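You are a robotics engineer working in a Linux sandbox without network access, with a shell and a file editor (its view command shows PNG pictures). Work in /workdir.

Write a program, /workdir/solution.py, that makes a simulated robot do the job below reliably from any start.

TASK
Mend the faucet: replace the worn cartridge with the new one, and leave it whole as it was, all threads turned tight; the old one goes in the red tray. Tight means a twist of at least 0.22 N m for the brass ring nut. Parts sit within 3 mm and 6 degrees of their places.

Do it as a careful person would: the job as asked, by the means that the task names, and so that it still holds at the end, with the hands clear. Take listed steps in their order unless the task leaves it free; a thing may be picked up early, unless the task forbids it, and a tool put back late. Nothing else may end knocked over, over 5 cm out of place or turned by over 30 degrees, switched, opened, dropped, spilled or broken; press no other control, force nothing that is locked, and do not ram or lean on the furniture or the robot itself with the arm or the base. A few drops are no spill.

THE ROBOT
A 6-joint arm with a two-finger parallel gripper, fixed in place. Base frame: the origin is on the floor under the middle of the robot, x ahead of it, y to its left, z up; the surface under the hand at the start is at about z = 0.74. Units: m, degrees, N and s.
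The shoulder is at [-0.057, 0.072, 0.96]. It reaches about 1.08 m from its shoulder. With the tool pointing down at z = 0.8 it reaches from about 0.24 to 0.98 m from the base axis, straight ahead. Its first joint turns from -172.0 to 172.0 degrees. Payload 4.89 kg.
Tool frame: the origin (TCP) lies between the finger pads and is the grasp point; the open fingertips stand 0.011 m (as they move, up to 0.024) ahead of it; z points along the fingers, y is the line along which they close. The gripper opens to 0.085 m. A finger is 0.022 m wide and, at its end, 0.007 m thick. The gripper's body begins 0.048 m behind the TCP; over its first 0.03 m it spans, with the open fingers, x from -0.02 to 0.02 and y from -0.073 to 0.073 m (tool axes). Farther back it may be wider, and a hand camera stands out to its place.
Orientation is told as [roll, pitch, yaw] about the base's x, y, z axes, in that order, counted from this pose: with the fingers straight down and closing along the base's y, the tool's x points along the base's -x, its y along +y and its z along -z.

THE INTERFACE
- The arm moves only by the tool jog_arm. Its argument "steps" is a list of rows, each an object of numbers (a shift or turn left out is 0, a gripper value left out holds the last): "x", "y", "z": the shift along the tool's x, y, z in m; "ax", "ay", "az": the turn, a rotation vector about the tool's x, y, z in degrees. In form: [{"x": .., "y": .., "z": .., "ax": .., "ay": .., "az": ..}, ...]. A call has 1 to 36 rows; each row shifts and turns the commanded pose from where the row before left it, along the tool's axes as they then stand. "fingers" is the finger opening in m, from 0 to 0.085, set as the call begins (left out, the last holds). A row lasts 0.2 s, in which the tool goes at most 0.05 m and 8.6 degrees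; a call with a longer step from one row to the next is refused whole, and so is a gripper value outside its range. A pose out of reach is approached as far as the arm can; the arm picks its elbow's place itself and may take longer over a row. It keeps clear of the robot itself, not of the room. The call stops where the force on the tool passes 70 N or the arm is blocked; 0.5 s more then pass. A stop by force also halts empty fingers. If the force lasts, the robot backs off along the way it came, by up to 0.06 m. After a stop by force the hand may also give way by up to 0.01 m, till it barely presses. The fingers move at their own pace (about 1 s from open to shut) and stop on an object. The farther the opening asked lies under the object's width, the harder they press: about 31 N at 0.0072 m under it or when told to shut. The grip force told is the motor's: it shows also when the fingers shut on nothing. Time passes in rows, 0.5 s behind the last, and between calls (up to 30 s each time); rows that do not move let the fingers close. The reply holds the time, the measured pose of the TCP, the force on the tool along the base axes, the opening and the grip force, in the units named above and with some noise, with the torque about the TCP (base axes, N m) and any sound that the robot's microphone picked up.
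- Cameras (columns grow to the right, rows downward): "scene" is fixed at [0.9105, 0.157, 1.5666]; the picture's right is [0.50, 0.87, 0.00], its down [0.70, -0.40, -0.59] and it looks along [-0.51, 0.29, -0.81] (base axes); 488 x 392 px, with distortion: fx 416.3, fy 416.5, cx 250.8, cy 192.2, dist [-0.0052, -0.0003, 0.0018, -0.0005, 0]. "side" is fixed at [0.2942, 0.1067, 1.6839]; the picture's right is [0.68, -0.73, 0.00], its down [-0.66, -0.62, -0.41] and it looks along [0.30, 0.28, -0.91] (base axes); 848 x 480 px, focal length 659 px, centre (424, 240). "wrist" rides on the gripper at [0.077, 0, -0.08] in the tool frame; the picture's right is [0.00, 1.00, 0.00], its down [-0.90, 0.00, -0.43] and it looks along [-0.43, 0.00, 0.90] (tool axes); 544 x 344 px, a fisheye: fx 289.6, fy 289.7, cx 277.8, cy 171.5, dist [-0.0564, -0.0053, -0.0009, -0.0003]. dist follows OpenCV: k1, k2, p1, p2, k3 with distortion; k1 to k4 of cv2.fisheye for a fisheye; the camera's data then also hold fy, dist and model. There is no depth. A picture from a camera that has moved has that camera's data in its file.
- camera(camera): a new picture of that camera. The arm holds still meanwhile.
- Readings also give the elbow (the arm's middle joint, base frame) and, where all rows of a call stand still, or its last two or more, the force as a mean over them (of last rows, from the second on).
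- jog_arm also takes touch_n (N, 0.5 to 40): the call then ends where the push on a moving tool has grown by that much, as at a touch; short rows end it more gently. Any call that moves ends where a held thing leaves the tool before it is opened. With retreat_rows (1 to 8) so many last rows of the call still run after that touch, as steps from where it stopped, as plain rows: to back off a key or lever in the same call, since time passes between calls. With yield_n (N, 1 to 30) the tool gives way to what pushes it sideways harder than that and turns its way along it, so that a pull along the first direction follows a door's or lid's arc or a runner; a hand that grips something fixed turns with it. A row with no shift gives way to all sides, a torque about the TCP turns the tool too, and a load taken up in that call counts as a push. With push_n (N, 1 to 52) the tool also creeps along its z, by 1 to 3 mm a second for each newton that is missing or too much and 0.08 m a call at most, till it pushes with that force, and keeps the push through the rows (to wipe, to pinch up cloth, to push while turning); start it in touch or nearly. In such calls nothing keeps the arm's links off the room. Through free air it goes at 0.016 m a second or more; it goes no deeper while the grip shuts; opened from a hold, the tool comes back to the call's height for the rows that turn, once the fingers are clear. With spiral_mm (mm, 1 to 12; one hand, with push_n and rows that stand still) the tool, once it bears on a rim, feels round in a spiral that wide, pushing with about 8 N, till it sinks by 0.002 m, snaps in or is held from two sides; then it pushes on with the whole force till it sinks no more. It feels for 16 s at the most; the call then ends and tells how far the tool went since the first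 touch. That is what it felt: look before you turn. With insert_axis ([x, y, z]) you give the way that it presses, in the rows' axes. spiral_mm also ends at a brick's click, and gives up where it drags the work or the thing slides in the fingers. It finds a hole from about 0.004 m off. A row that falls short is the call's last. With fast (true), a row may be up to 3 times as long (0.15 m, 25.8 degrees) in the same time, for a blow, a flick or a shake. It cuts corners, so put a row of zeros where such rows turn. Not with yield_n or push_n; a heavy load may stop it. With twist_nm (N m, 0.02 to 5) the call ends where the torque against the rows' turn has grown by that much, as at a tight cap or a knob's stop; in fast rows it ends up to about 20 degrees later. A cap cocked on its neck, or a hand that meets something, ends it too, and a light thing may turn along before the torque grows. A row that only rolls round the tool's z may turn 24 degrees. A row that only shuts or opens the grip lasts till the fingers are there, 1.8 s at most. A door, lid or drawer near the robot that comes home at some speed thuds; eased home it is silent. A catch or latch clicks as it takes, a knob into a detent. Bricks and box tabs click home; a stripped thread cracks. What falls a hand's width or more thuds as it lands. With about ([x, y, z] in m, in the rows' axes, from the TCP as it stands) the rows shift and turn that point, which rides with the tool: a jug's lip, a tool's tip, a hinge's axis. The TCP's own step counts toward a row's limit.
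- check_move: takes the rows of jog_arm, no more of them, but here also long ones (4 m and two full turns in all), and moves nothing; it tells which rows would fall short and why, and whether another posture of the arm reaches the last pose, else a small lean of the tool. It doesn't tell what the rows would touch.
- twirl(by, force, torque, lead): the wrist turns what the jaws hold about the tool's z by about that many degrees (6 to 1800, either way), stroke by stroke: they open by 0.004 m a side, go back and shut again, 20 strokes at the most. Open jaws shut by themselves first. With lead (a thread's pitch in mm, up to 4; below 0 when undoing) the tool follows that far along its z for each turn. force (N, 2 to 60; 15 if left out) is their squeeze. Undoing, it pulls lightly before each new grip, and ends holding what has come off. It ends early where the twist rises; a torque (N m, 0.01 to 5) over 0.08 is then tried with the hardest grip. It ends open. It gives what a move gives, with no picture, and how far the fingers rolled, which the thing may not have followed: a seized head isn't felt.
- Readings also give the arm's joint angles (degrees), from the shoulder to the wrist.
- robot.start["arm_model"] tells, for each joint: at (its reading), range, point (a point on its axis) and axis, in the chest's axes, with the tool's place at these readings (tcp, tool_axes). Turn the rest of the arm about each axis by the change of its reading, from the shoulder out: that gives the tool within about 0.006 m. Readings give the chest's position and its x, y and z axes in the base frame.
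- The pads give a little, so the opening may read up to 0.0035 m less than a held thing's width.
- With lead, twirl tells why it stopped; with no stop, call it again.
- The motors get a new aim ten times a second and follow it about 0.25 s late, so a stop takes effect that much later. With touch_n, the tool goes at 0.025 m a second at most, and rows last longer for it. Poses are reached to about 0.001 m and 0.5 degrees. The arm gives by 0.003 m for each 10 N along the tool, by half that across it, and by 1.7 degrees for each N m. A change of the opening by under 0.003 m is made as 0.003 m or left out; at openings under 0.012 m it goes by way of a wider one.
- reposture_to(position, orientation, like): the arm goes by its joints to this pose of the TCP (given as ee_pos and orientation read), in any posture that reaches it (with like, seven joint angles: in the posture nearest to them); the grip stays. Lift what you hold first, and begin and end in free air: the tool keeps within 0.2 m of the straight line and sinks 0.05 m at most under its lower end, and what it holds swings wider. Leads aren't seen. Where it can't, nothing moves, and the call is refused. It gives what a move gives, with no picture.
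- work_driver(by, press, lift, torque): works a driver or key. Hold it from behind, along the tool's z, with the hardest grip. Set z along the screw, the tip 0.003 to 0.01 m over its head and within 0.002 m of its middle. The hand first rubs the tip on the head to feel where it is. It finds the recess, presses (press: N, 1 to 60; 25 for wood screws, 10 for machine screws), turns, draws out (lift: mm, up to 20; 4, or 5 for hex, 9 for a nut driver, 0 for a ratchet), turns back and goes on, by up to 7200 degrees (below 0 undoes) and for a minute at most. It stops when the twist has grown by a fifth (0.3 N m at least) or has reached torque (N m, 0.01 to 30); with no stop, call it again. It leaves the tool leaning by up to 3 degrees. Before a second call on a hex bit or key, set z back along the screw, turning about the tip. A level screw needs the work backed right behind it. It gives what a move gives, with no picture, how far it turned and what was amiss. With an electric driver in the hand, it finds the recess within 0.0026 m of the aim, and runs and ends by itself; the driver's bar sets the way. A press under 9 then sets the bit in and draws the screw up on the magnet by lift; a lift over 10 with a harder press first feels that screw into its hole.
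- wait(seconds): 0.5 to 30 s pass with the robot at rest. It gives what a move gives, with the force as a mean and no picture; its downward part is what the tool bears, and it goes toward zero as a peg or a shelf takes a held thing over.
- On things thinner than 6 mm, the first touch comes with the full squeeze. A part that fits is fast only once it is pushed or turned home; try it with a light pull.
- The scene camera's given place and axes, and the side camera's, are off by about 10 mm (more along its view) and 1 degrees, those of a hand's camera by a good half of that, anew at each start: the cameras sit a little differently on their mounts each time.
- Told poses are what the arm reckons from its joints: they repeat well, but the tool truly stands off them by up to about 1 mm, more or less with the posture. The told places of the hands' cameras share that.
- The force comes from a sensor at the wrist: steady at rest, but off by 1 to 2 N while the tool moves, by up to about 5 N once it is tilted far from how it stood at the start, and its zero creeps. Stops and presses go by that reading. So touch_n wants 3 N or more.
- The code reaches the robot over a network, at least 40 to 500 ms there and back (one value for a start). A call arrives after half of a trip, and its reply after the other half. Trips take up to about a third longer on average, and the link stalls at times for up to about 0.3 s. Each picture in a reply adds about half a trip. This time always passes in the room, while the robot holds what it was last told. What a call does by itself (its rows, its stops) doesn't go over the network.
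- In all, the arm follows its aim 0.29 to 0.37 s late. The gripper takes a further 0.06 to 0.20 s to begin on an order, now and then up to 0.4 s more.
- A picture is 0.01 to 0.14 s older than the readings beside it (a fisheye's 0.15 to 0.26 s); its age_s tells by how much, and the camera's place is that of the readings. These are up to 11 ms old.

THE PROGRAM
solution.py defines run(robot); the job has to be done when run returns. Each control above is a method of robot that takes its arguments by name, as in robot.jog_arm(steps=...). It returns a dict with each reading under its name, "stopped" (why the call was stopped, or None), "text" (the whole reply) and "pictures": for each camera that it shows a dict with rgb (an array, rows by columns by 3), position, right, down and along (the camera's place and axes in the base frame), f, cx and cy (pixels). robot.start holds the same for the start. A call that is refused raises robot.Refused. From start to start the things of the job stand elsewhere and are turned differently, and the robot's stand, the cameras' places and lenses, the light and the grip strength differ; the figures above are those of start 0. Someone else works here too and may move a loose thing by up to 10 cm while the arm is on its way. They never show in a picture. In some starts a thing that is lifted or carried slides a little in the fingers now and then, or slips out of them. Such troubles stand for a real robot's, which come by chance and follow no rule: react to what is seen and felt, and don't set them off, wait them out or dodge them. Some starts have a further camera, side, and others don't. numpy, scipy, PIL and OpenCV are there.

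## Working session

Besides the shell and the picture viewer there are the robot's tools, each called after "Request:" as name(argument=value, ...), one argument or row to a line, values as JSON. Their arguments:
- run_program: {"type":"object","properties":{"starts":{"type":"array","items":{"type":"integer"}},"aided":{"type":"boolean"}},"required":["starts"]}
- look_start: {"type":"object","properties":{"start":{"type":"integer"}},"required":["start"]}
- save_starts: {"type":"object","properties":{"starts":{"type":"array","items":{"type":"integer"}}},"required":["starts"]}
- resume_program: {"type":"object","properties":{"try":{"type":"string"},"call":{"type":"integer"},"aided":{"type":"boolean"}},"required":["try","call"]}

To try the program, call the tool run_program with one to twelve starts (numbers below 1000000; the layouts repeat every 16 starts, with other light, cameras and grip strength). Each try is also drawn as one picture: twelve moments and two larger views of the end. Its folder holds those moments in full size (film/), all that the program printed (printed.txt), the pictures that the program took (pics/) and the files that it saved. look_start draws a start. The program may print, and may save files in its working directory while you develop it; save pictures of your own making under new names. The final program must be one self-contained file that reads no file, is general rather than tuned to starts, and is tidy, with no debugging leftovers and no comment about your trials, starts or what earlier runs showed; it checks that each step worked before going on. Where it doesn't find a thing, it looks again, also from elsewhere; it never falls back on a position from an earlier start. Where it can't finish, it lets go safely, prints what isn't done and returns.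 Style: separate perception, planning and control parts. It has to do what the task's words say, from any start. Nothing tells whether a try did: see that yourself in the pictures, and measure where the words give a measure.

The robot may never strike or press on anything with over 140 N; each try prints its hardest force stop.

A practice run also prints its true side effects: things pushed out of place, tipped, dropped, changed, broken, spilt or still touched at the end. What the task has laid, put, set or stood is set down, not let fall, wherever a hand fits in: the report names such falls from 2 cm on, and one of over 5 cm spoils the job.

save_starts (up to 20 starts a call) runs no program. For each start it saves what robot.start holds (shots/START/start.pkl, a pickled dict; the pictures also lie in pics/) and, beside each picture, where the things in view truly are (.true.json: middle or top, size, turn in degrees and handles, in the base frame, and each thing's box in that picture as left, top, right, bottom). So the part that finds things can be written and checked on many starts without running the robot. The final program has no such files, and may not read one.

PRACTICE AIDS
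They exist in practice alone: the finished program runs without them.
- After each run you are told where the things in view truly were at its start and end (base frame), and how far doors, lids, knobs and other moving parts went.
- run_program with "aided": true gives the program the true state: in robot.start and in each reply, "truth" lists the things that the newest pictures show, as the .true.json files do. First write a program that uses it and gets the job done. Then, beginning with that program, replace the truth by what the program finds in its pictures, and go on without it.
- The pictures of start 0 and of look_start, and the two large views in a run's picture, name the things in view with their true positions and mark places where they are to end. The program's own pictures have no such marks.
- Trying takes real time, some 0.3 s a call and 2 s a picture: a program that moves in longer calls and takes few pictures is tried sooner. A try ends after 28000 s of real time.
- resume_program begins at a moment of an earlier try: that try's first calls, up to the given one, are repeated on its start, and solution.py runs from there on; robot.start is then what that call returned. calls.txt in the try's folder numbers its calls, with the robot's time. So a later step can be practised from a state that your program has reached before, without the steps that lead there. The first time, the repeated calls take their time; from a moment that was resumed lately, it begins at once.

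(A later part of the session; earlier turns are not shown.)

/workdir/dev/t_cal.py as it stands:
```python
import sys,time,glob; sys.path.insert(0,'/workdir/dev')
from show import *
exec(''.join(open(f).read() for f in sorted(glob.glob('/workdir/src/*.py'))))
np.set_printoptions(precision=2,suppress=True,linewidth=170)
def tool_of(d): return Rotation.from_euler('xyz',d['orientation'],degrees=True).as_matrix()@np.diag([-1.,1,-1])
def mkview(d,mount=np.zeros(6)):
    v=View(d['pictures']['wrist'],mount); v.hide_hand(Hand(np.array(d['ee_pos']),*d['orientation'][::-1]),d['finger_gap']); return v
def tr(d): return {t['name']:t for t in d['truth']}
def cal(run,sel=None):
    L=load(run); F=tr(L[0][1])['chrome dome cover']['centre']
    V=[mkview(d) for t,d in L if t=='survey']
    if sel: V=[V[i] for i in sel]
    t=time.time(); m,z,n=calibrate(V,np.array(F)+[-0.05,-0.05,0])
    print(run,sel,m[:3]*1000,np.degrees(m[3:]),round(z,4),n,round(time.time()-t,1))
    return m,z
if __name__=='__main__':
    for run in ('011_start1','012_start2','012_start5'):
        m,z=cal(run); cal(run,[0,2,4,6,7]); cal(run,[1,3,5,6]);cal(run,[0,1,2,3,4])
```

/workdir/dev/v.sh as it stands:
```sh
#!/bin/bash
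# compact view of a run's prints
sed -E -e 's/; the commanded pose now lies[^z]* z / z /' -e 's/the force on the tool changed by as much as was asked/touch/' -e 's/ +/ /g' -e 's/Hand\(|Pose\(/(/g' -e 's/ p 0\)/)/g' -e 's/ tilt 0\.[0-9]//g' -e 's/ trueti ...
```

```bash
cd /workdir/dev; cat t_re.py; (timeout 560 python t_plan2.py 1 018_start12 018_start15 > ../tmp/p1.txt 2>&1 &) ; timeout 560 python t_plan2.py 2 018_start2 017_start7 > ../tmp/p2.txt 2>&1; sleep 5; cat ../tmp/p1.txt ../tmp/p2.txt
```

```text
from t_cal import *
NAMES={"lever": "chrome lever", "dome": "chrome dome cover", "nut": "brass ring nut", "worn cartridge": "worn cartridge", "new cartridge": "new cartridge"}
def rebuild(run):
    D=load(run); L=[(c,d) for c,d in D['log'] if 'wrist' in d['pictures']]
    m=D['mount']; faucet=Pose(np.array(D['faucet'][0]),turn('z',D['faucet'][1]))
    views=[mkview(d,m) for c,d in L[2:10]]
    table=Table(views,faucet); parts=faucet_parts()
    tray=find_tray(views[::2],table) or find_tray(views[1::2],table)
    scene=Scene(table,faucet,tray,parts); table.map_out(np.vstack([scene.things(),*[s for v in views for s in colour_blobs(v,'blue',0.0005,table.grid,table.z+0.02)]]))
    for v in views: v.faucet=faucet
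    parts[4].pose=find_part(parts[4],scene,views[1::2],faucet.position,0.35)
    table.map_out(scene.things())
    def view(d):
        v=mkview(d,m); v.faucet=faucet; return v
    return scene,parts,L,view
def fp(p): return f"{p.position*1000} yaw {p.yaw:.0f} tilt {p.tilt:.0f} sc {p.score:.2f}" if p else 'None'
if __name__=='__main__':
  for run in sys.argv[1:]:
    scene,parts,L,view=rebuild(run); parts[4].pose=None
    print(run); seen={}
    for (c0,a),(c1,b) in zip(L[10:],L[11:]):
        if np.abs(np.subtract(a['ee_pos'],b['ee_pos'])[:2]).max()>0.003 or abs(abs(wrap(a['orientation'][2]-b['orientation'][2]))-90)>3 or a['finger_gap']<0.08: continue
        for part in parts:
            t=tr(b).get(NAMES[part.name])
            if not t or apart(t['centre'],b['ee_pos'])>0.04 or t['centre'][2]>0.79: continue
            key=(part.name,tuple(t['centre'])); seen[key]=seen.get(key,0)+1
            if seen[key]>2: continue
            V=[view(a),view(b)]; part.seated=False; rests=part.rests; t0=time.time()
            part.pose=Pose(np.array(b['ee_pos']))
            print(c1,part.name,'TRUE',t['centre'],t['yaw'],t['tilt'],'=>',fp(find_part(part,scene,V,np.array(b['ee_pos']),0.03)),f'{time.time()-t0:.1f}s')
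            out=[]
            for r in rests:
                part.rests=(r,); p=find_part(part,scene,V,np.array(b['ee_pos']),0.03); out.append(f"{r[:2]}: {p.score:.2f}/{p.tilt:.0f}" if p else '-')
            print('      ',out); part.rests=rests; part.pose=None
018_start12 [0.69 0.48 0.74] easy 28
BLOCKED   lever (-89, 9) at [-59. -13.  16.] r0.74: y86 p30 c-1 shift [0. 0.] 3s -> p0 tilt 118
entry   dome (0, 25) at [98. 31. 16.] r0.89: y81 p15 c2 shift [-35.  61.] 1s -> p40 tilt 0
entry   nut (0, 155) at [ 66. -46.  16.] r0.82: y-79 p45 c8 shift [ 10. -17.] 0s -> p66 tilt 138
entry   dome (0, 25) at [105.  39.  16.] r0.90: y57 p0 c3 shift [10. 17.] 0s -> p-17 tilt 18
FAIL   lever (89, 9) at [146. 162.   0.] r1.01: the lever is out of reach
BLOCKED   lever (0, 0) at [ 50. -28.  16.] r0.81: y-84 p60 c-3 shift [0. 0.] 7s -> p60 tilt 0
BLOCKED   nut (0, 0) at [143. -25.   0.] r0.89: y122 p0 c-0 shift [ 10. -17.] 3s -> p0 tilt 0
{'ok': 33, 'BLOCKED': 3, 'entry': 3, 'FAIL': 1}
018_start15 [0.54 0.63 0.74] easy 43
pinchstand   worn cartridge (0, 0) at [ 39. 128.   0.] r0.92: y-17 p-15 c2 shift [0. 0.] 0s -> p-15 tilt 0
entry   dome (0, 0) at [ 46. -39.  16.] r0.79: y-98 p45 c5 shift [ 10. -17.] 1s -> p45 tilt 0
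entry   lever (0, 0) at [76. 46. 16.] r0.87: y38 p0 c2 shift [35. 61.] 0s -> p0 tilt 0
pinchstand   worn cartridge (0, 0) at [ 45. 150.   0.] r0.94: y57 p-15 c2 shift [0. 0.] 0s -> p-15 tilt 0
018_start2 [0.59 0.53 0.74] easy 35
BLOCKED   lever (-120, 3) at [10. 86.  0.] r0.82: y40 p15 c-2 shift [0. 0.] 2s -> p66 tilt 69
entry   lever (-148, -1) at [-146.   -8.    0.] r0.65: y-82 p45 c2 shift [ 35. -61.] 1s -> p0 tilt 104
BLOCKED   nut (0, 0) at [71. -8. 16.] r0.79: y-106 p60 c1 shift [  0. -40.] 4s -> p60 tilt 0
pinchstand   lever (0, 0) at [-11. -72.   0.] r0.69: y-16 p-30 c3 shift [0. 0.] 0s -> p-30 tilt 0
pinchstand   lever (0, 0) at [-53.  12.  16.] r0.72: y-83 p-15 c5 shift [0. 0.] 0s -> p-15 tilt 0
entry   worn cartridge (0, 112) at [166.  -4.   0.] r0.87: y-96 p15 c7 shift [  0. -20.] 0s -> p66 tilt 63
pinchstand   lever (0, 0) at [-71.  83.   0.] r0.76: y17 p-15 c2 shift [0. 0.] 1s -> p-15 tilt 0
pinchstand   lever (0, 0) at [-57.  45.  16.] r0.74: y154 p45 c3 shift [0. 0.] 0s -> p45 tilt 0
entry   dome (0, 155) at [ 40. -47.  16.] r0.75: y-86 p45 c7 shift [ 10. -17.] 0s -> p66 tilt 138
BLOCKED   lever (0, 0) at [ 96. -48.  16.] r0.79: y44 p0 c2 shift [  0. -70.] 1s -> p0 tilt 0
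{'ok': 30, 'BLOCKED': 3, 'entry': 3, 'pinchstand': 4}
017_start7 [0.59 0.68 0.74] easy 43
entry   lever (0, 0) at [153. -17.   0.] r0.95: y-141 p30 c2 shift [  0. -20.] 1s -> p30 tilt 0
BLOCKED   lever (-89, 9) at [101. -30.  16.] r0.90: y49 p-30 c0 shift [-10. -17.] 2s -> p59 tilt 15
BLOCKED   nut (0, 155) at [116.  97.   0.] r1.01: y-145 p30 c1 shift [0. 0.] 1s -> p66 tilt 121
BLOCKED   worn cartridge (0, 112) at [  94. -105.    0.] r0.85: y-141 p0 c-2 shift [0. 0.] 2s -> p66 tilt 46
entry   nut (0, 0) at [100.  -8.  16.] r0.92: y-128 p60 c1 shift [  0. -40.] 1s -> p60 tilt 0
BLOCKED   dome (0, 0) at [143.  20.   0.] r0.97: y-113 p45 c0 shift [  0. -70.] 2s -> p45 tilt 0
pinchstand   dome (0, 25) at [-32. 104.   0.] r0.93: y5 p-15 c4 shift [0. 0.] 0s -> p-30 tilt 14
entry   nut (0, 0) at [ 55. -29.  16.] r0.87: y-99 p60 c4 shift [ 10. -17.] 0s -> p60 tilt 0
BLOCKED   lever (89, 9) at [ 70. -32.  16.] r0.88: y135 p0 c-9 shift [0. 0.] 1s -> p66 tilt 23
BLOCKED   worn cartridge (0, 68) at [128.  47.   0.] r0.98: y-128 p30 c-1 shift [0. 0.] 1s -> p-30 tilt 16
pinchstand   worn cartridge (0, 0) at [229. -13.   0.] r1.01: y-139 p30 c7 shift [0. 0.] 0s -> p30 tilt 0
{'ok': 29, 'entry': 3, 'BLOCKED': 6, 'pinchstand': 2}
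```

Request:
run_program(
  starts=[15,12,1,2,7,5],
  aided=true,
)

```text
start 15: the program ran to its end; ended at 1041 s after 392 calls; force stops 0; side effects: mixer worn was dropped, not set down; picture: runs/019_start15/film.png
truly, at the start (base frame, m): new cartridge middle [0.422, 0.75, 0.779], turned -26.0 degrees; chrome dome cover middle [0.537, 0.63, 0.841], turned 0.0 degrees; chrome lever middle [0.567, 0.63, 0.879], turned 0.0 degrees; red tray top [0.636, 0.501, 0.744], turned -9.0 degrees; green tube middle [0.152, 0.534, 0.744]; green tube plug middle [0.192, 0.647, 0.748], turned 0.0 degrees; green tube plug middle [0.112, 0.647, 0.748], turned 0.0 degrees; red tube plug middle [0.059, 0.647, 0.748], turned 0.0 degrees; red tube middle [0.019, 0.535, 0.744]; red tube plug middle [-0.021, 0.647, 0.748], turned 0.0 degrees
truly, at the end (base frame, m): new cartridge middle [0.537, 0.628, 0.838], turned 0.0 degrees; chrome dome cover middle [0.537, 0.629, 0.841], turned -9.0 degrees; chrome lever middle [0.567, 0.63, 0.879], turned 1.0 degrees; worn cartridge middle [0.626, 0.491, 0.783], turned 7.0 degrees; red tray top [0.637, 0.501, 0.744], turned -9.0 degrees; red tray middle [0.637, 0.501, 0.754], turned -9.0 degrees; faucet leaflet middle [0.501, 0.906, 0.873], turned 4.0 degrees
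                                                                                                                                                                                                                                                                                                                                                                                                                                                                                                                                                                                                                                                                                                                                                                                                                                                                                                                                                                                                                                                                                                                                                                                                                                                                                                                                                                                                                                                                                                                                                                                                                                                                                                                                                                                                                                                                                                                                                                                                                                                                                                                                                                                                                                                                                                                                   .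 mishaps ['106 a part slipped out of the fingers', '171 a part slipped out of the fingers', '351 a part slipped out of the fingers', '489 a part slipped out of the fingers', '603 a part slipped out of the fingers', '935 a part slipped out of the fingers']

start 12: the program ran to its end; ended at 949 s after 335 calls; force stops 0; side effects: none; picture: runs/019_start12/film.png
truly, at the start (base frame, m): new cartridge middle [0.591, 0.563, 0.779], turned 3.0 degrees; chrome dome cover middle [0.687, 0.48, 0.841], turned 0.0 degrees; chrome lever middle [0.717, 0.48, 0.879], turned 0.0 degrees; red tray top [0.816, 0.339, 0.744], turned -16.0 degrees; red tube plug middle [0.129, 0.497, 0.748], turned 0.0 degrees; red tube plug middle [0.209, 0.497, 0.748], turned 0.0 degrees; green tube plug middle [0.262, 0.497, 0.748], turned 0.0 degrees; red tube middle [0.169, 0.385, 0.744]; green tube plug middle [0.342, 0.497, 0.748], turned 0.0 degrees; green tube middle [0.302, 0.384, 0.744]
truly, at the end (base frame, m): new cartridge middle [0.687, 0.479, 0.838], turned 0.0 degrees; chrome dome cover middle [0.688, 0.48, 0.841], turned -78.0 degrees; chrome lever middle [0.717, 0.48, 0.879], turned 0.0 degrees; worn cartridge middle [0.805, 0.333, 0.783], turned 0.0 degrees; red tray top [0.816, 0.339, 0.744], turned -16.0 degrees; faucet leaflet middle [0.711, 0.776, 0.873], turned -1.0 degrees; red tray middle [0.816, 0.339, 0.754], turned -16.0 degrees
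                                                                                                                                                                                                                                                                                                                                                                                                                                                                                                                                                                                                                                                                                                                                                                                                                                                                                                                                                                                                                                                                                                                                                                                                                                                                                                                                                                                                                                                                                                                                                                                                                                                                                                                                                                                                                                                                                                                                                                                                                                                                                                                                                                                                                                                                                                                                                                                                                                                                                                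       . mishaps ['165 a part slipped out of the fingers', '738 a part slipped out of the fingers']

start 1: the program ran to its end; ended at 1320 s after 542 calls; force stops 0; side effects: none; picture: runs/019_start1/film.png
truly, at the start (base frame, m): new cartridge middle [0.418, 0.548, 0.779], turned 148.0 degrees; chrome dome cover middle [0.637, 0.63, 0.841], turned 0.0 degrees; chrome lever middle [0.667, 0.63, 0.879], turned 0.0 degrees; red tray top [0.73, 0.482, 0.744], turned -2.0 degrees
truly, at the end (base frame, m): new cartridge middle [0.638, 0.628, 0.838], turned 1.0 degrees; chrome dome cover middle [0.638, 0.629, 0.841], turned -11.0 degrees; chrome lever middle [0.667, 0.63, 0.879], turned 0.0 degrees; worn cartridge middle [0.72, 0.474, 0.783], turned -1.0 degrees; red tray top [0.73, 0.482, 0.744], turned -2.0 degrees; red tray middle [0.73, 0.482, 0.754], turned -2.0 degrees; faucet leaflet middle [0.623, 0.932, 0.873], turned 12.0 degrees
                                                                                                                                                                                                                                                                                                                                                                                                                                                                                                                                                                                                                                                                                                                                                                                                                                                                                                                                                                                                                                                                                                                                                                                                                                                                                                                                                                                                                                                     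                                                                                                                                                                                                                                                                                                                                                                                                                                                                                                                                                                                                                                                                                           . mishaps ['342 a part slipped out of the fingers', '383 a part slipped out of the fingers', '499 a part slipped out of the fingers', '590 something is in the way of the new cartridge', '644 something is in the way of the new cartridge', '696 something is in the way of the new cartridge', '747 something is in the way of the new cartridge', '800 something is in the way of the new cartridge', '1002 a part slipped out of the fingers']

start 2: the program ran to its end; ended at 2569 s after 732 calls; force stops 8, the hardest at 87 N; side effects: none; picture: runs/019_start2/film.png
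truly, at the start (base frame, m): new cartridge middle [0.393, 0.53, 0.779], turned -161.0 degrees; chrome dome cover middle [0.587, 0.53, 0.841], turned 0.0 degrees; chrome lever middle [0.617, 0.53, 0.879], turned 0.0 degrees; red tray top [0.742, 0.399, 0.744], turned -14.0 degrees
truly, at the end (base frame, m): new cartridge middle [0.393, 0.53, 0.779], turned -161.0 degrees; chrome dome cover middle [0.365, 0.44, 0.756], turned 146.0 degrees; brass ring nut middle [0.167, 1.03, 0.764], turned 107.0 degrees; chrome lever middle [0.617, 0.532, 0.879], turned 5.0 degrees; worn cartridge middle [0.651, 0.386, 0.759], turned -3.0 degrees; red tray top [0.742, 0.399, 0.744], turned -14.0 degrees; faucet leaflet middle [0.59, 0.756, 0.873], turned 9.0 degrees; red tray middle [0.742, 0.399, 0.754], turned -14.0 degrees
                                                                                                                                                                                                                                                                                                                                                                                                                                                                                                                                                                                                                                                                                                                                                                                                                                                                                                                                                                                                                                                                                                                                                                                                                                                                                                                                                                                                                                                                                                                                                                                                                            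                                                                                                                                                                                                                                                                                                                                  . mishaps ['363 a part slipped out of the fingers', '406 a part slipped out of the fingers', '659 the worn cartridge was not found', '714 a part slipped out of the fingers', '945 the hand was stopped on its way', '951 the hand was stopped on its way', '957 the hand was stopped on its way', '962 the hand was stopped on its way', '966 the hand was stopped on its way', '971 the hand was stopped on its way', '976 the hand was stopped on its way', '981 the hand was stopped on its way', '1060 a part slipped out of the fingers', '1336 something is in the way of the dome', '1807 a part slipped out of the fingers']

start 7: the program ran to its end; ended at 764 s after 305 calls; force stops 8, the hardest at 91 N; side effects: none; picture: runs/019_start7/film.png
truly, at the start (base frame, m): new cartridge middle [0.441, 0.679, 0.779], turned -67.0 degrees; chrome dome cover middle [0.587, 0.68, 0.841], turned 0.0 degrees; chrome lever middle [0.617, 0.68, 0.879], turned 0.0 degrees; red tray top [0.759, 0.55, 0.744], turned -10.0 degrees; red tube middle [0.069, 0.585, 0.744]; red tube plug middle [0.029, 0.697, 0.748], turned 0.0 degrees; green tube middle [0.202, 0.584, 0.744]; red tube plug middle [0.109, 0.697, 0.748], turned 0.0 degrees; green tube plug middle [0.162, 0.697, 0.748], turned 0.0 degrees; green tube plug middle [0.242, 0.697, 0.748], turned 0.0 degrees
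truly, at the end (base frame, m): new cartridge middle [0.587, 0.679, 0.838], turned 2.0 degrees; chrome dome cover middle [0.467, 0.59, 0.755], turned 6.0 degrees; brass ring nut middle [0.557, 0.561, 0.748], turned 38.0 degrees; chrome lever middle [0.428, 0.75, 0.758], turned 0.0 degrees; worn cartridge middle [0.751, 0.542, 0.783], turned 0.0 degrees; red tray top [0.759, 0.55, 0.744], turned -10.0 degrees; faucet leaflet middle [0.575, 0.917, 0.873], turned -1.0 degrees; red tray middle [0.759, 0.55, 0.754], turned -10.0 degrees; green tube plug middle [0.242, 0.697, 0.748], turned 0.0 degrees
                                                                                                                                                                                                                                                                                                                                                                                                                                                                                                                                                                                                                                                                                                                                                                                                                                                                                                                                                                                                                                                                                                                                                                                                                                                                                                                                                                                                                                                                                                                                                                                                                                                                                                                                                                                                                                                                 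                                                                                                                                                                                                                                                                                                              . mishaps ['141 a part slipped out of the fingers', '469 a part slipped out of the fingers', '648 the hand was stopped on its way', '662 the hand was stopped on its way', '678 the hand was stopped on its way', '693 the hand was stopped on its way', '709 the hand was stopped on its way', '724 the hand was stopped on its way', '740 the hand was stopped on its way', '755 the hand was stopped on its way']

start 5: the program ran to its end; ended at 1927 s after 601 calls; force stops 0; side effects: green tube b was pushed out of place; picture: runs/019_start5/film.png
truly, at the start (base frame, m): new cartridge middle [0.496, 0.393, 0.779], turned -29.0 degrees; chrome dome cover middle [0.637, 0.53, 0.841], turned 0.0 degrees; chrome lever middle [0.667, 0.53, 0.879], turned 0.0 degrees; red tray top [0.831, 0.453, 0.744], turned 7.0 degrees; green tube plug middle [0.212, 0.547, 0.748], turned 0.0 degrees; green tube plug middle [0.292, 0.547, 0.748], turned 0.0 degrees; red tube plug middle [0.159, 0.547, 0.748], turned 0.0 degrees; green tube middle [0.252, 0.434, 0.744]; red tube plug middle [0.079, 0.547, 0.748], turned 0.0 degrees; red tube middle [0.119, 0.435, 0.744]
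truly, at the end (base frame, m): new cartridge middle [0.637, 0.529, 0.838], turned 0.0 degrees; chrome dome cover middle [0.637, 0.53, 0.841], turned 15.0 degrees; chrome lever middle [0.251, 0.544, 0.764], turned 144.0 degrees; worn cartridge middle [0.821, 0.444, 0.783], turned 0.0 degrees; red tray top [0.831, 0.453, 0.744], turned 7.0 degrees; green tube plug middle [0.232, 0.546, 0.748], turned 21.0 degrees; green tube plug middle [0.17, 0.533, 0.748], turned 14.0 degrees; red tube plug middle [0.149, 0.547, 0.748], turned 5.0 degrees; green tube middle [0.233, 0.431, 0.744]; red tube middle [0.118, 0.435, 0.744]; red tube plug middle [0.079, 0.547, 0.748], turned 0.0 degrees
                                                                                                                                                                                                                                                                                                                                                                                                                                                                                                                                                                                                                                                                                                                                                                                                                                                                                                                                                                                                                                                                                                                                                                                                                                                                                                                                                                                                                                                                                                                                                                                                                                                                                                                                                                           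                                                                                                                                                                                                                                                                                                                                                                        . mishaps ['142 a part slipped out of the fingers', '421 a part slipped out of the fingers', '521 a part slipped out of the fingers', '938 a part slipped out of the fingers', '995 a part slipped out of the fingers', '1107 a part slipped out of the fingers', '1424 the lever has moved', '1512 something is in the way of the lever', '1594 the lever has moved', '1628 the fingers did not close on the part', '1918 the lever has moved']
```

```bash
cd /workdir; dev/v.sh 019_start7 200 | awk '$1>=440' | head -120
```

```text
 442 - find_part new cartridge 4 views [0.4417 0.6795 0.7786] 0.03 [0] => ([0.4426 0.679 0.7397] yaw 22.3 sc 0.52) 
 442 - turn_cartridge ([0.4426 0.679 0.7397] yaw 22.3 sc 0.52) 4 views => ([0.4425 0.679 0.7397] yaw -67.3 sc 0.57) 
 442 - inspect new cartridge [0] => ([0.4425 0.679 0.7397] yaw -67.3 sc 0.52) ERR [ 0.5 -0.4 -0.3] yaw -0.3 cpu 3
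 442 - choose_grip new cartridge -0.0714 [0] => ([0.4426 0.6791 0.8187] yaw 22.7) gap 0.029 
 457 - reach new cartridge ([0.4426 0.6791 0.8187] yaw 22.7) gap 0.029  
 466 DROP new cartridge [-0.0004 -0.0002 0.1873]
 469 ! feel_home Mishap a part slipped out of the fingers
 469 ! put_on Mishap a part slipped out of the fingers
 474 - recover  
 474 > put_on new cartridge [call 197]
 477 TRUE moved new cartridge [0.441 0.679 0.779] -> [0.588 0.682 0.862] yaw -1.0 tilt 6
 488 - find_part new cartridge 4 views [0.5878 0.6793 0.7945] 0.03 [0] => ([0.5897 0.6767 0.797 ] yaw 0.5 tilt 1.0 sc 0.21) 
 488 - find_part new cartridge 4 views [0.5878 0.6793 0.7945] 0.1 [0] => ([0.5897 0.6767 0.797 ] yaw 0.5 tilt 1.0 sc 0.21) cpu 26
 488 - turn_cartridge ([0.5897 0.6767 0.797 ] yaw 0.5 tilt 1.0 sc 0.21) 4 views => ([0.5896 0.6767 0.797 ] yaw 1.2 tilt 1.1 sc 0.20) 
 488 - inspect new cartridge [0] => ([0.5896 0.6767 0.797 ] yaw 1.2 tilt 1.1 sc 0.21) TOPPLED true centre [0.588, 0.682, 0.862] yaw -1.0 tilt 6 z [0.821, 0.903] mine [0.5897 0.6746 0.8356] cpu 30
 524 - find_part new cartridge [0.5878 0.6793 0.7945] 0.14 [1] => ([0.5877 0.6777 0.8229] yaw -0.7 tilt 7.1 sc 0.26) cpu 26
 565 - find_part new cartridge 4 views [0.5886 0.6824 0.8613] 0.03 [1] => ([0.5869 0.6809 0.8102] yaw -2.4 tilt 3.5 sc 0.18) cpu 3
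 565 - find_part new cartridge 4 views [0.5886 0.6824 0.8613] 0.1 [1] => ([0.5869 0.6809 0.8102] yaw -2.4 tilt 3.5 sc 0.18) cpu 32
 565 - turn_cartridge ([0.5869 0.6809 0.8102] yaw -2.4 tilt 3.5 sc 0.18) 4 views => ([0.587 0.6807 0.8103] yaw -2.0 tilt 3.5 sc 0.31) 
 565 - inspect new cartridge [1] => ([0.587 0.6807 0.8103] yaw -2.0 tilt 3.5 sc 0.18) TOPPLED true centre [0.588, 0.682, 0.862] yaw -1.0 tilt 6 z [0.821, 0.903] mine [0.5881 0.6814 0.849 ] cpu 37
 610 - find_part new cartridge [0.5878 0.6793 0.7945] 0.14 [2] => ([0.5449 0.6904 0.7557] yaw -1.8 sc 0.17) cpu 25
 638 TRUE moved new cartridge [0.588 0.682 0.862] -> [0.586 0.678 0.852] yaw -3.0 tilt 4
 648 * jog_arm stopped in row 2: the force on the tool passed its limit at 88 N (the readings are from after the stop) z 0.878 gap 0.0859 Tz -0.39
 648 ! inspect Mishap the hand was stopped on its way
 648 ! put_on Mishap the hand was stopped on its way
 651 - recover  
 651 > put_on new cartridge [call 231]
 662 * jog_arm stopped in row 6: the force on the tool passed its limit at 83 N (the readings are from after the stop) z 0.8821 gap 0.0851 Tz 0.29
 662 ! inspect Mishap the hand was stopped on its way
 662 ! put_on Mishap the hand was stopped on its way
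 665 - recover  
 665 > put_on new cartridge [call 240]
 678 * jog_arm stopped in row 6: the force on the tool passed its limit at 89 N (the readings are from after the stop) z 0.8836 gap 0.0851 Tz 0.39
 678 ! inspect Mishap the hand was stopped on its way
 678 ! put_on Mishap the hand was stopped on its way
 680 - recover  
 680 > put_on new cartridge [call 250]
 693 * jog_arm stopped in row 6: the force on the tool passed its limit at 90 N (the readings are from after the stop) z 0.8822 gap 0.0851 Tz 0.3
 693 ! inspect Mishap the hand was stopped on its way
 693 ! put_on Mishap the hand was stopped on its way
 696 - recover  
 696 > put_on new cartridge [call 260]
 709 * jog_arm stopped in row 6: the force on the tool passed its limit at 82 N (the readings are from after the stop) z 0.8811 gap 0.0851 Tz 0.35
 709 ! inspect Mishap the hand was stopped on its way
 709 ! put_on Mishap the hand was stopped on its way
 711 - recover  
 711 > put_on new cartridge [call 270]
 724 * jog_arm stopped in row 6: the force on the tool passed its limit at 91 N (the readings are from after the stop) z 0.8828 gap 0.0851 Tz 0.31
 724 ! inspect Mishap the hand was stopped on its way
 724 ! put_on Mishap the hand was stopped on its way
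 727 - recover  
 727 > put_on new cartridge [call 280]
 740 * jog_arm stopped in row 6: the force on the tool passed its limit at 90 N (the readings are from after the stop) z 0.8819 gap 0.0851 Tz 0.4
 740 ! inspect Mishap the hand was stopped on its way
 740 ! put_on Mishap the hand was stopped on its way
 742 - recover  
 742 > put_on new cartridge [call 290]
 755 * jog_arm stopped in row 6: the force on the tool passed its limit at 90 N (the readings are from after the stop) z 0.883 gap 0.0851 Tz 0.34
 755 ! inspect Mishap the hand was stopped on its way
 755 ! put_on Mishap the hand was stopped on its way
 758 - recover  
LOST put the new cartridge in the hand was stopped on its way
 760 - recover  
 763 - recover  
 DROPS 2 LOST ['cartridge']
```

View /workdir/runs/019_start7/film.png

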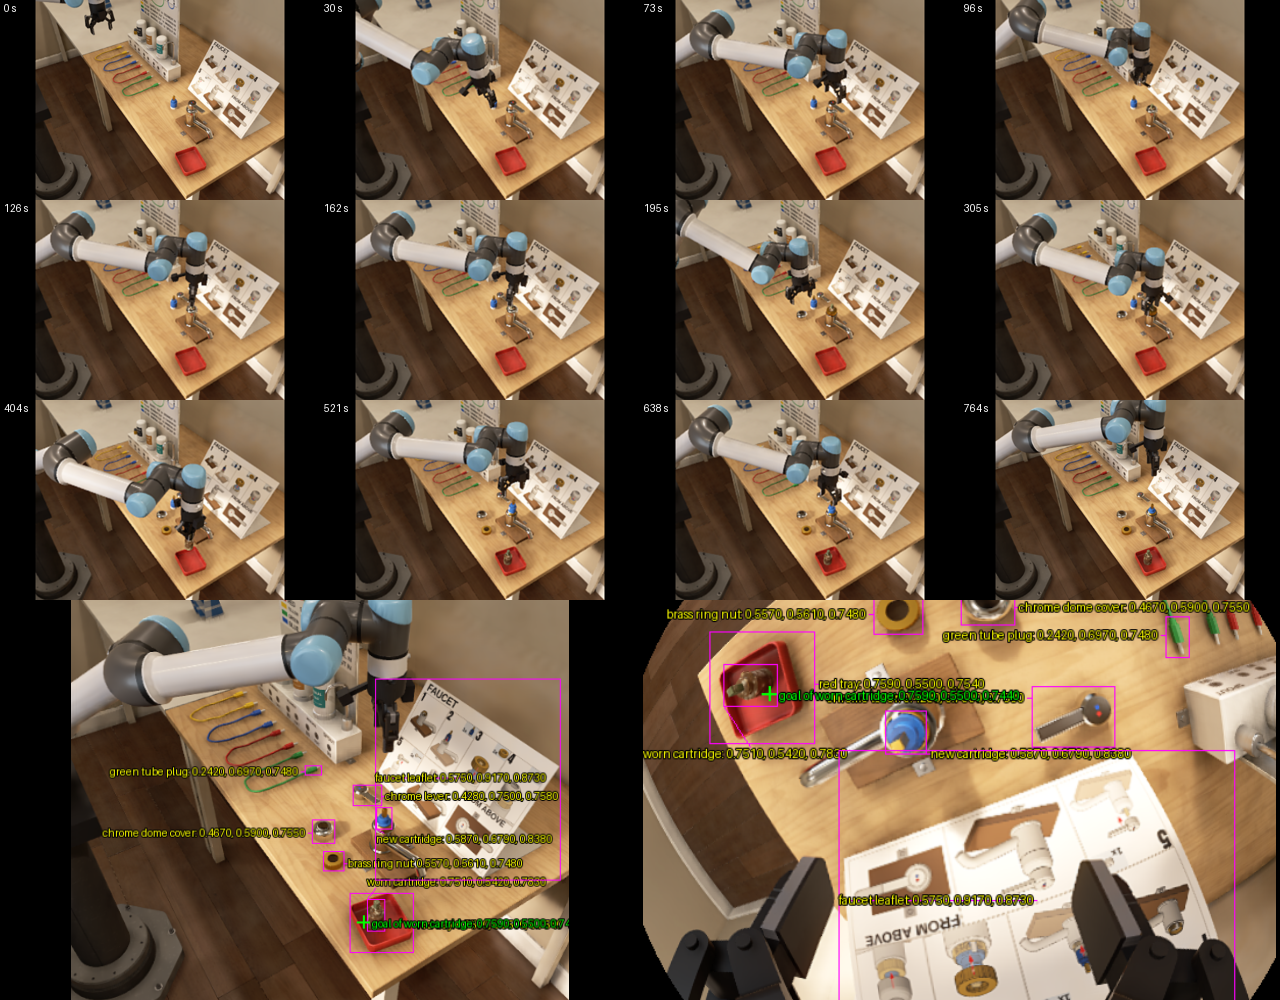

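```bash
cd /workdir; dev/v.sh 019_start2 220 | awk '$1>=330 || $1=="LOST"' | grep -v -E "turn_cartr|recover" | head -150
```

```text
 343 * twirl fingers rolled: -250.0 | strokes: 3 z 0.8599 gap 0.0709 Tz 0.01
 349 - unscrew  
 354 - parking_place nut ([0. 0.0003 0.0231] yaw 168.0 tilt 179.7 sc 0.00) 0.0472 57.5 => ([0.3969 0.4402 0.7645] yaw 57.5) 
 359 DROP nut [-0.1893 -0.0906 0.1798]
 360 * jog_arm heard: thud z 0.8612 gap 0.0597 Tz 0.0
 363 ! take_off Mishap a part slipped out of the fingers
 369 > take_off nut [call 110]
 371 TRUE moved brass ring nut [0.587 0.53 0.836] -> [0.405 0.442 0.748] yaw 64.0 tilt 0
 375 - find_part nut [0.397 0.4395 0.7493] 0.03 [0] => ([0.4052 0.442 0.7408] yaw -49.1 tilt 1.4 sc 0.70) 
 375 - inspect nut [0] => ([0.4052 0.442 0.7408] yaw -49.1 tilt 1.4 sc 0.70) ERR [ 0.2 -0. 0.8] yaw -113.1 
 375 < take_off => True 
 375 > discard worn cartridge [call 114]
 386 - inspect worn cartridge [0] => ([0.5869 0.5303 0.7994] yaw -0.2 sc 0.32) ERR [-0.1 0.3 0.4] yaw -0.2 
 386 - choose_grip worn cartridge None [0] => ([0.5869 0.5303 0.8784] yaw -0.2) gap 0.029 
 396 - reach worn cartridge ([0.5869 0.5303 0.8784] yaw -0.2) gap 0.029  
 402 DROP worn cartridge [0.0004 0.0002 0.1948]
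 406 ! discard Mishap a part slipped out of the fingers
 412 > discard worn cartridge [call 131]
 414 TRUE moved worn cartridge [0.587 0.529 0.838] -> [0.587 0.516 0.867] yaw 5.0 tilt 23
 420 TRUE moved worn cartridge [0.587 0.516 0.867] -> [0.583 0.514 0.866] yaw 3.0 tilt 31
 420 - find_part worn cartridge [0.64 0.4783 0.78 ] 0.03 [0] => ([0.5865 0.5272 0.8087] yaw 0.7 sc 0.17) cpu 3
 420 - find_part worn cartridge [0.64 0.4783 0.78 ] 0.1 [0] => ([0.5865 0.5272 0.8087] yaw 0.7 sc 0.17) cpu 12
 420 - inspect worn cartridge [0] => ([0.587 0.5276 0.8087] yaw -89.6 sc 0.17) TOPPLED true centre [0.583, 0.514, 0.866] yaw 3.0 tilt 31 z [0.82, 0.911] mine [0.5859 0.528 0.8474] cpu 16
 444 - find_part worn cartridge [0.64 0.4783 0.78 ] 0.14 [1] => ([0.5876 0.5262 0.798 ] yaw 59.1 sc 0.11) cpu 20
 471 - find_part worn cartridge [0.5877 0.5266 0.8367] 0.03 [1] => ([0.5885 0.5296 0.8032] yaw 26.0 tilt 2.4 sc 0.13) 
 471 - find_part worn cartridge [0.5877 0.5266 0.8367] 0.1 [1] => ([0.6243 0.4854 0.7573] yaw 1.4 sc 0.14) cpu 14
 471 - inspect worn cartridge [1] => ([0.6241 0.4855 0.7573] yaw 23.0 sc 0.14) TOPPLED true centre [0.583, 0.514, 0.866] yaw 3.0 tilt 31 z [0.82, 0.911] mine [0.6246 0.4842 0.796 ] cpu 16
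 502 - find_part worn cartridge [0.64 0.4783 0.78 ] 0.14 [2] => ([0.5303 0.5551 0.7712] yaw -26.2 tilt 109.9 sc 0.20) cpu 21
 532 - find_part worn cartridge [0.494 0.5543 0.758 ] 0.03 [2] => ([0.4559 0.5126 0.7561] yaw 36.6 tilt 67.9 sc 0.09) 
 532 - find_part worn cartridge [0.494 0.5543 0.758 ] 0.1 [2] => ([0.4773 0.5184 0.7685] yaw -7.7 tilt 105.6 sc 0.12) cpu 13
 532 - inspect worn cartridge [2] => ([0.4773 0.5184 0.7685] yaw -7.7 tilt 105.6 sc 0.12) TOPPLED true centre [0.583, 0.514, 0.866] yaw 3.0 tilt 31 z [0.82, 0.911] mine [0.4402 0.515 0.7579] cpu 15
 556 - find_part worn cartridge [0.5369 0.4802 0.7413] 0.35 [3] => ([0.2355 0.5742 0.7595] yaw -62.6 tilt 72.0 sc 0.16) cpu 55
 596 - find_part worn cartridge [0.2555 0.5433 0.7715] 0.03 [3] => ([0.2205 0.4772 0.7595] yaw 158.1 tilt 89.0 sc 0.14) 
 596 - find_part worn cartridge [0.2555 0.5433 0.7715] 0.1 [3] => ([0.2205 0.4772 0.7595] yaw 158.1 tilt 89.0 sc 0.14) cpu 9
 596 - inspect worn cartridge [3] => ([0.2205 0.4772 0.7595] yaw 158.1 tilt 89.0 sc 0.14) TOPPLED true centre [0.583, 0.514, 0.866] yaw 3.0 tilt 31 z [0.82, 0.911] mine [0.2281 0.5151 0.76 ] cpu 11
 619 - find_part worn cartridge 3 views [0.5369 0.4802 0.7413] 0.35 [4] => ([0.5862 0.5289 0.7998] yaw 56.7 sc 0.15) cpu 71
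 659 - find_part worn cartridge [0.5864 0.5283 0.8385] 0.03 [4] => ([0.5873 0.5251 0.8034] yaw 1.8 tilt 3.4 sc 0.12) 
 659 - find_part worn cartridge [0.5864 0.5283 0.8385] 0.1 [4] => ([0.5873 0.5251 0.8034] yaw 1.8 tilt 3.4 sc 0.12) cpu 14
 659 - inspect worn cartridge [4] => ([0.588 0.5247 0.8034] yaw -85.1 tilt 3.5 sc 0.12) TOPPLED true centre [0.583, 0.514, 0.866] yaw 3.0 tilt 31 z [0.82, 0.911] mine [0.5882 0.5229 0.8421] cpu 16
 659 ! discard Trouble the worn cartridge was not found
LOST put the worn cartridge in the tray the worn cartridge was not found
 678 > put_on nut [call 175]
 687 - find_part nut [0.4054 0.4421 0.7488] 0.03 [0] => ([0.4052 0.4424 0.74 ] yaw -84.8 sc 0.70) 
 687 - inspect nut [0] => ([0.4052 0.4424 0.74 ] yaw -84.8 sc 0.70) ERR [0.2 0.4 0. ] yaw -148.8 
 687 - choose_grip nut -0.3074 [0] => ([0.4055 0.4423 0.764 ] yaw 35.2) gap 0.066 
 699 - reach nut ([0.4055 0.4423 0.764 ] yaw 35.2) gap 0.066  
 710 DROP nut [-0.04 -0.0188 0.18 ]
 711 * jog_arm heard: thud z 0.9207 gap 0.0584 Tz -0.01
 714 ! put_on Mishap a part slipped out of the fingers
 719 > put_on nut [call 193]
 722 TRUE moved chrome dome cover [0.468 0.51 0.755] -> [0.442 0.505 0.755] yaw -10.0 tilt 0
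 726 - find_part nut [0.5864 0.5309 0.7653] 0.03 [0] => ([0.5562 0.4912 0.781 ] yaw -61.4 tilt 93.0 sc 0.01) 
 726 - find_part nut [0.5864 0.5309 0.7653] 0.1 [0] => ([0.6633 0.4495 0.7651] yaw -0.4 tilt 154.0 sc 0.00) cpu 11
 726 - inspect nut [0] => ([0.6633 0.4495 0.7651] yaw -0.4 tilt 154.0 sc 0.00) ERR [258.3 7.5 25.1] yaw -64.4 cpu 13
 746 - find_part nut [0.5864 0.5309 0.7653] 0.14 [1] => ([0.4325 0.5074 0.7654] yaw -144.2 tilt 157.8 sc 0.00) cpu 19
 770 TRUE moved brass ring nut [0.405 0.442 0.748] -> [0.167 1.03 0.764] yaw 107.0 tilt 90
 774 - find_part nut [0.4348 0.5093 0.758 ] 0.03 [1] => ([0.4416 0.5101 0.7414] yaw -0.3 sc 0.00) 
 774 - find_part nut [0.4348 0.5093 0.758 ] 0.1 [1] => ([0.5279 0.5492 0.7729] yaw -0.1 tilt 175.6 sc 0.10) cpu 8
 774 - inspect nut [1] => ([0.5279 0.5492 0.7729] yaw -0.1 tilt 175.6 sc 0.10) TOPPLED true centre [0.167, 1.03, 0.764] yaw 107.0 tilt 90 z [0.738, 0.79] mine [0.5285 0.549 0.7649] cpu 9
 800 - find_part nut [0.5864 0.5309 0.7653] 0.14 [2] => ([0.4401 0.5131 0.7623] yaw 108.1 tilt 151.9 sc 0.02) cpu 18
 827 - find_part nut [0.4412 0.5095 0.7552] 0.03 [2] => ([0.418 0.5038 0.7687] yaw 165.6 tilt 90.5 sc 0.00) 
 827 - find_part nut [0.4412 0.5095 0.7552] 0.1 [2] => ([0.5331 0.4953 0.7677] yaw -132.1 tilt 22.5 sc 0.12) cpu 8
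 827 - inspect nut [2] => ([0.5331 0.4953 0.7677] yaw -132.1 tilt 22.5 sc 0.12) TOPPLED true centre [0.167, 1.03, 0.764] yaw 107.0 tilt 90 z [0.738, 0.79] mine [0.5313 0.4928 0.7751] cpu 10
 844 - find_part nut [0.5369 0.4802 0.7413] 0.35 [3] => ([0.2592 0.541 0.7629] yaw 167.8 tilt 75.7 sc 0.29) cpu 38
 884 - find_part nut [0.2516 0.5421 0.7649] 0.03 [3] => ([0.2351 0.5298 0.7654] yaw 179.3 tilt 94.9 sc 0.26) 
 884 - find_part nut [0.2516 0.5421 0.7649] 0.1 [3] => ([0.2351 0.5298 0.7654] yaw 179.3 tilt 94.9 sc 0.26) cpu 7
 884 - inspect nut [3] => ([0.2351 0.5298 0.7654] yaw 179.3 tilt 94.9 sc 0.26) TOPPLED true centre [0.167, 1.03, 0.764] yaw 107.0 tilt 90 z [0.738, 0.79] mine [0.2431 0.5297 0.7648] cpu 8
 905 - find_part nut 3 views [0.5369 0.4802 0.7413] 0.35 [4] => ([0.2452 0.5467 0.7569] yaw 0.2 tilt 174.5 sc 0.09) cpu 59
 945 * jog_arm stopped in row 2: the force on the tool passed its limit at 81 N (the readings are from after the stop) z 0.864 gap 0.0851 Tz 0.03
 945 ! inspect Mishap the hand was stopped on its way
 945 ! put_on Mishap the hand was stopped on its way
 948 > put_on nut [call 237]
 951 * jog_arm stopped in row 3: the force on the tool passed its limit at 87 N (the readings are from after the stop) z 0.8886 gap 0.0851 Tz -0.01
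 951 ! inspect Mishap the hand was stopped on its way
 951 ! put_on Mishap the hand was stopped on its way
 954 > put_on nut [call 241]
 957 * jog_arm stopped in row 3: the force on the tool passed its limit at 70 N (the readings are from after the stop) z 0.9248 gap 0.0851 Tz 0.23
 957 ! inspect Mishap the hand was stopped on its way
 957 ! put_on Mishap the hand was stopped on its way
 960 > put_on nut [call 245]
 962 * jog_arm stopped in row 3: the force on the tool passed its limit at 70 N (the readings are from after the stop) z 0.936 gap 0.0851 Tz 0.0
 962 ! inspect Mishap the hand was stopped on its way
 962 ! put_on Mishap the hand was stopped on its way
 965 > put_on nut [call 248]
 966 * jog_arm stopped in row 3: the force on the tool passed its limit at 70 N (the readings are from after the stop) z 0.9373 gap 0.0851 Tz 0.01
 966 ! inspect Mishap the hand was stopped on its way
 966 ! put_on Mishap the hand was stopped on its way
 970 > put_on nut [call 251]
 971 * jog_arm stopped in row 3: the force on the tool passed its limit at 70 N (the readings are from after the stop) z 0.9385 gap 0.0851 Tz 0.0
 971 ! inspect Mishap the hand was stopped on its way
 971 ! put_on Mishap the hand was stopped on its way
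 974 > put_on nut [call 254]
 976 * jog_arm stopped in row 3: the force on the tool passed its limit at 70 N (the readings are from after the stop) z 0.9383 gap 0.0851 Tz 0.01
 976 ! inspect Mishap the hand was stopped on its way
 976 ! put_on Mishap the hand was stopped on its way
 979 > put_on nut [call 257]
 981 * jog_arm stopped in row 3: the force on the tool passed its limit at 70 N (the readings are from after the stop) z 0.9396 gap 0.0851 Tz -0.01
 981 ! inspect Mishap the hand was stopped on its way
 981 ! put_on Mishap the hand was stopped on its way
LOST put the nut on the hand was stopped on its way
 987 > put_on dome [call 262]
 994 - find_part dome [0.4674 0.5096 0.7568] 0.03 [0] => ([0.4413 0.5044 0.7413] yaw -0.5 sc 0.49) 
 994 - find_part dome [0.4674 0.5096 0.7568] 0.1 [0] => ([0.4413 0.5044 0.7413] yaw -0.5 sc 0.49) cpu 11
 994 - inspect dome [0] => ([0.4413 0.5044 0.7413] yaw -0.5 sc 0.49) ERR [-0.7 -0.6 1.3] yaw 9.5 cpu 12
 1024 - find_part new cartridge 4 views [0.3939 0.5293 0.7799] 0.03 [0] => ([0.394 0.5296 0.741 ] yaw 10.4 sc 0.41) 
 1024 - inspect new cartridge [0] => ([0.3939 0.5296 0.7408] yaw -165.3 sc 0.41) ERR [0.6 0.6 0.8] yaw -4.3 
 1024 - choose_grip dome -0.3074 [0] => ([0.4413 0.5044 0.7673] yaw 119.5) gap 0.073 
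 1043 - reach dome ([0.4413 0.5044 0.7673] yaw 119.5) gap 0.073  
 1057 DROP dome [0.0012 0.0004 0.1506]
 1060 ! feel_home Mishap a part slipped out of the fingers
 1060 ! put_on Mishap a part slipped out of the fingers
 1067 > put_on dome [call 289]
 1070 TRUE moved chrome dome cover [0.442 0.505 0.755] -> [0.618 0.651 0.764] yaw 27.0 tilt 139
 1070 TRUE moved worn cartridge [0.583 0.514 0.865] -> [0.582 0.508 0.857] yaw 8.0 tilt 70
 1074 - find_part dome [0.5907 0.5242 0.7728] 0.03 [0]  
 1074 - find_part dome [0.5907 0.5242 0.7728] 0.1 [0] => ([0.6238 0.6571 0.7653] yaw -117.4 tilt 89.4 sc 0.33) cpu 13
 1074 - inspect dome [0] => ([0.6238 0.6571 0.7653] yaw -117.4 tilt 89.4 sc 0.33) TOPPLED true centre [0.618, 0.651, 0.764] yaw 27.0 tilt 139 z [0.73, 0.798] mine [0.6191 0.6424 0.7654] cpu 14
 1096 - find_part dome [0.5907 0.5242 0.7728] 0.14 [1] => ([0.6203 0.656 0.7726] yaw 71.4 tilt 95.6 sc 0.17) cpu 21
 1127 - find_part dome [0.6158 0.6412 0.7711] 0.03 [1] => ([0.6204 0.6496 0.7521] yaw -132.1 tilt 20.4 sc 0.13) 
 1127 - find_part dome [0.6158 0.6412 0.7711] 0.1 [1] => ([0.6204 0.6496 0.7521] yaw -132.1 tilt 20.4 sc 0.13) cpu 8
 1127 - inspect dome [1] => ([0.6204 0.6496 0.7521] yaw -132.1 tilt 20.4 sc 0.13) TOPPLED true centre [0.618, 0.651, 0.764] yaw 27.0 tilt 139 z [0.73, 0.798] mine [0.6174 0.6451 0.7666] cpu 9
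 1152 - find_part dome [0.5907 0.5242 0.7728] 0.14 [2] => ([0.617 0.657 0.766] yaw 85.4 tilt 91.1 sc 0.16) cpu 20
 1184 - find_part dome [0.6218 0.6423 0.7656] 0.03 [2] => ([0.6158 0.6496 0.7545] yaw -60.3 tilt 26.2 sc 0.15) 
 1184 - find_part dome [0.6218 0.6423 0.7656] 0.1 [2] => ([0.6158 0.6496 0.7545] yaw -60.3 tilt 26.2 sc 0.15) cpu 8
 1184 - inspect dome [2] => ([0.6158 0.6496 0.7545] yaw -60.3 tilt 26.2 sc 0.15) TOPPLED true centre [0.618, 0.651, 0.764] yaw 27.0 tilt 139 z [0.73, 0.798] mine [0.6191 0.6436 0.7684] cpu 10
 1202 - find_part dome [0.5369 0.4802 0.7413] 0.35 [3] => ([0.6204 0.6407 0.7694] yaw 108.3 tilt 96.7 sc 0.20) cpu 41
 1242 - find_part dome [0.625 0.626 0.7676] 0.03 [3] => ([0.6183 0.6542 0.753 ] yaw -85.5 tilt 28.5 sc 0.15) 
 1242 - find_part dome [0.625 0.626 0.7676] 0.1 [3] => ([0.6183 0.6542 0.753 ] yaw -85.5 tilt 28.5 sc 0.15) cpu 8
 1242 - inspect dome [3] => ([0.6183 0.6542 0.753 ] yaw -85.5 tilt 28.5 sc 0.15) TOPPLED true centre [0.618, 0.651, 0.764] yaw 27.0 tilt 139 z [0.73, 0.798] mine [0.6218 0.6477 0.7666] cpu 10
 1265 - find_part dome 3 views [0.5369 0.4802 0.7413] 0.35 [4] => ([0.6181 0.6317 0.7763] yaw 84.4 tilt 158.6 sc 0.21) cpu 65
 1306 - find_part dome [0.6159 0.6265 0.7618] 0.03 [4] => ([0.6218 0.6446 0.7694] yaw 126.4 tilt 96.0 sc 0.17) 
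 1306 - find_part dome [0.6159 0.6265 0.7618] 0.1 [4] => ([0.6218 0.6446 0.7694] yaw 126.4 tilt 96.0 sc 0.17) cpu 9
 1306 - inspect dome [4] => ([0.6218 0.6446 0.7694] yaw 126.4 tilt 96.0 sc 0.17) TOPPLED true centre [0.618, 0.651, 0.764] yaw 27.0 tilt 139 z [0.73, 0.798] mine [0.6291 0.631 0.7678] cpu 11
 1306 - choose_grip dome -0.3074 [0] => ([0.6198 0.6397 0.7758] yaw -92.8 p 30) gap 0.071 cpu 3
 1336 - lower ([0.6198 0.6397 0.7758] yaw -92.8 p 30) 0.005 => True at [0.6199 0.6397 0.78 ] F -0.2 
 1336 ! reach Mishap something is in the way of the dome
 1336 ! put_on Mishap something is in the way of the dome
 1340 > put_on dome [call 345]
 1349 TRUE moved worn cartridge [0.582 0.508 0.857] -> [0.589 0.51 0.864] yaw 28.0 tilt 40
 1355 - find_part dome [0.6191 0.6424 0.7654] 0.03 [0] => ([0.6208 0.6547 0.752 ] yaw -96.7 tilt 28.9 sc 0.24) 
 1355 - find_part dome [0.6191 0.6424 0.7654] 0.1 [0] => ([0.6208 0.6547 0.752 ] yaw -96.7 tilt 28.9 sc 0.24) cpu 9
 1355 - inspect dome [0] => ([0.6208 0.6547 0.752 ] yaw -96.7 tilt 28.9 sc 0.24) TOPPLED true centre [0.618, 0.651, 0.764] yaw 27.0 tilt 139 z [0.73, 0.798] mine [0.621 0.6473 0.7656] cpu 10
 1375 - find_part dome [0.6191 0.6424 0.7654] 0.14 [1] => ([0.6175 0.4436 0.7426] yaw -0.2 tilt 10.1 sc 0.20) cpu 16
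 1404 TRUE moved worn cartridge [0.589 0.51 0.864] -> [0.607 0.519 0.859] yaw 55.0 tilt 59
 1404 - find_part dome [0.615 0.4447 0.7579] 0.03 [1] => ([0.5918 0.4453 0.7711] yaw -81.9 tilt 99.7 sc 0.11) 
 1404 - find_part dome [0.615 0.4447 0.7579] 0.1 [1] => ([0.6576 0.5392 0.7891] yaw -0.0 tilt 177.2 sc 0.11) cpu 11
 1404 - inspect dome [1] => ([0.6576 0.5392 0.7891] yaw -0.0 tilt 177.2 sc 0.11) TOPPLED true centre [0.618, 0.651, 0.764] yaw 27.0 tilt 139 z [0.73, 0.798] mine [0.6581 0.5398 0.7736] cpu 13
 1434 - find_part dome [0.6191 0.6424 0.7654] 0.14 [2] => ([0.6196 0.6402 0.7766] yaw -84.0 tilt 144.2 sc 0.15) cpu 16
 1461 - find_part dome [0.6185 0.6491 0.764 ] 0.03 [2] => ([0.6211 0.646 0.7695] yaw 101.8 tilt 90.7 sc 0.20) 
 1461 - find_part dome [0.6185 0.6491 0.764 ] 0.1 [2] => ([0.6211 0.646 0.7695] yaw 101.8 tilt 90.7 sc 0.20) cpu 8
```

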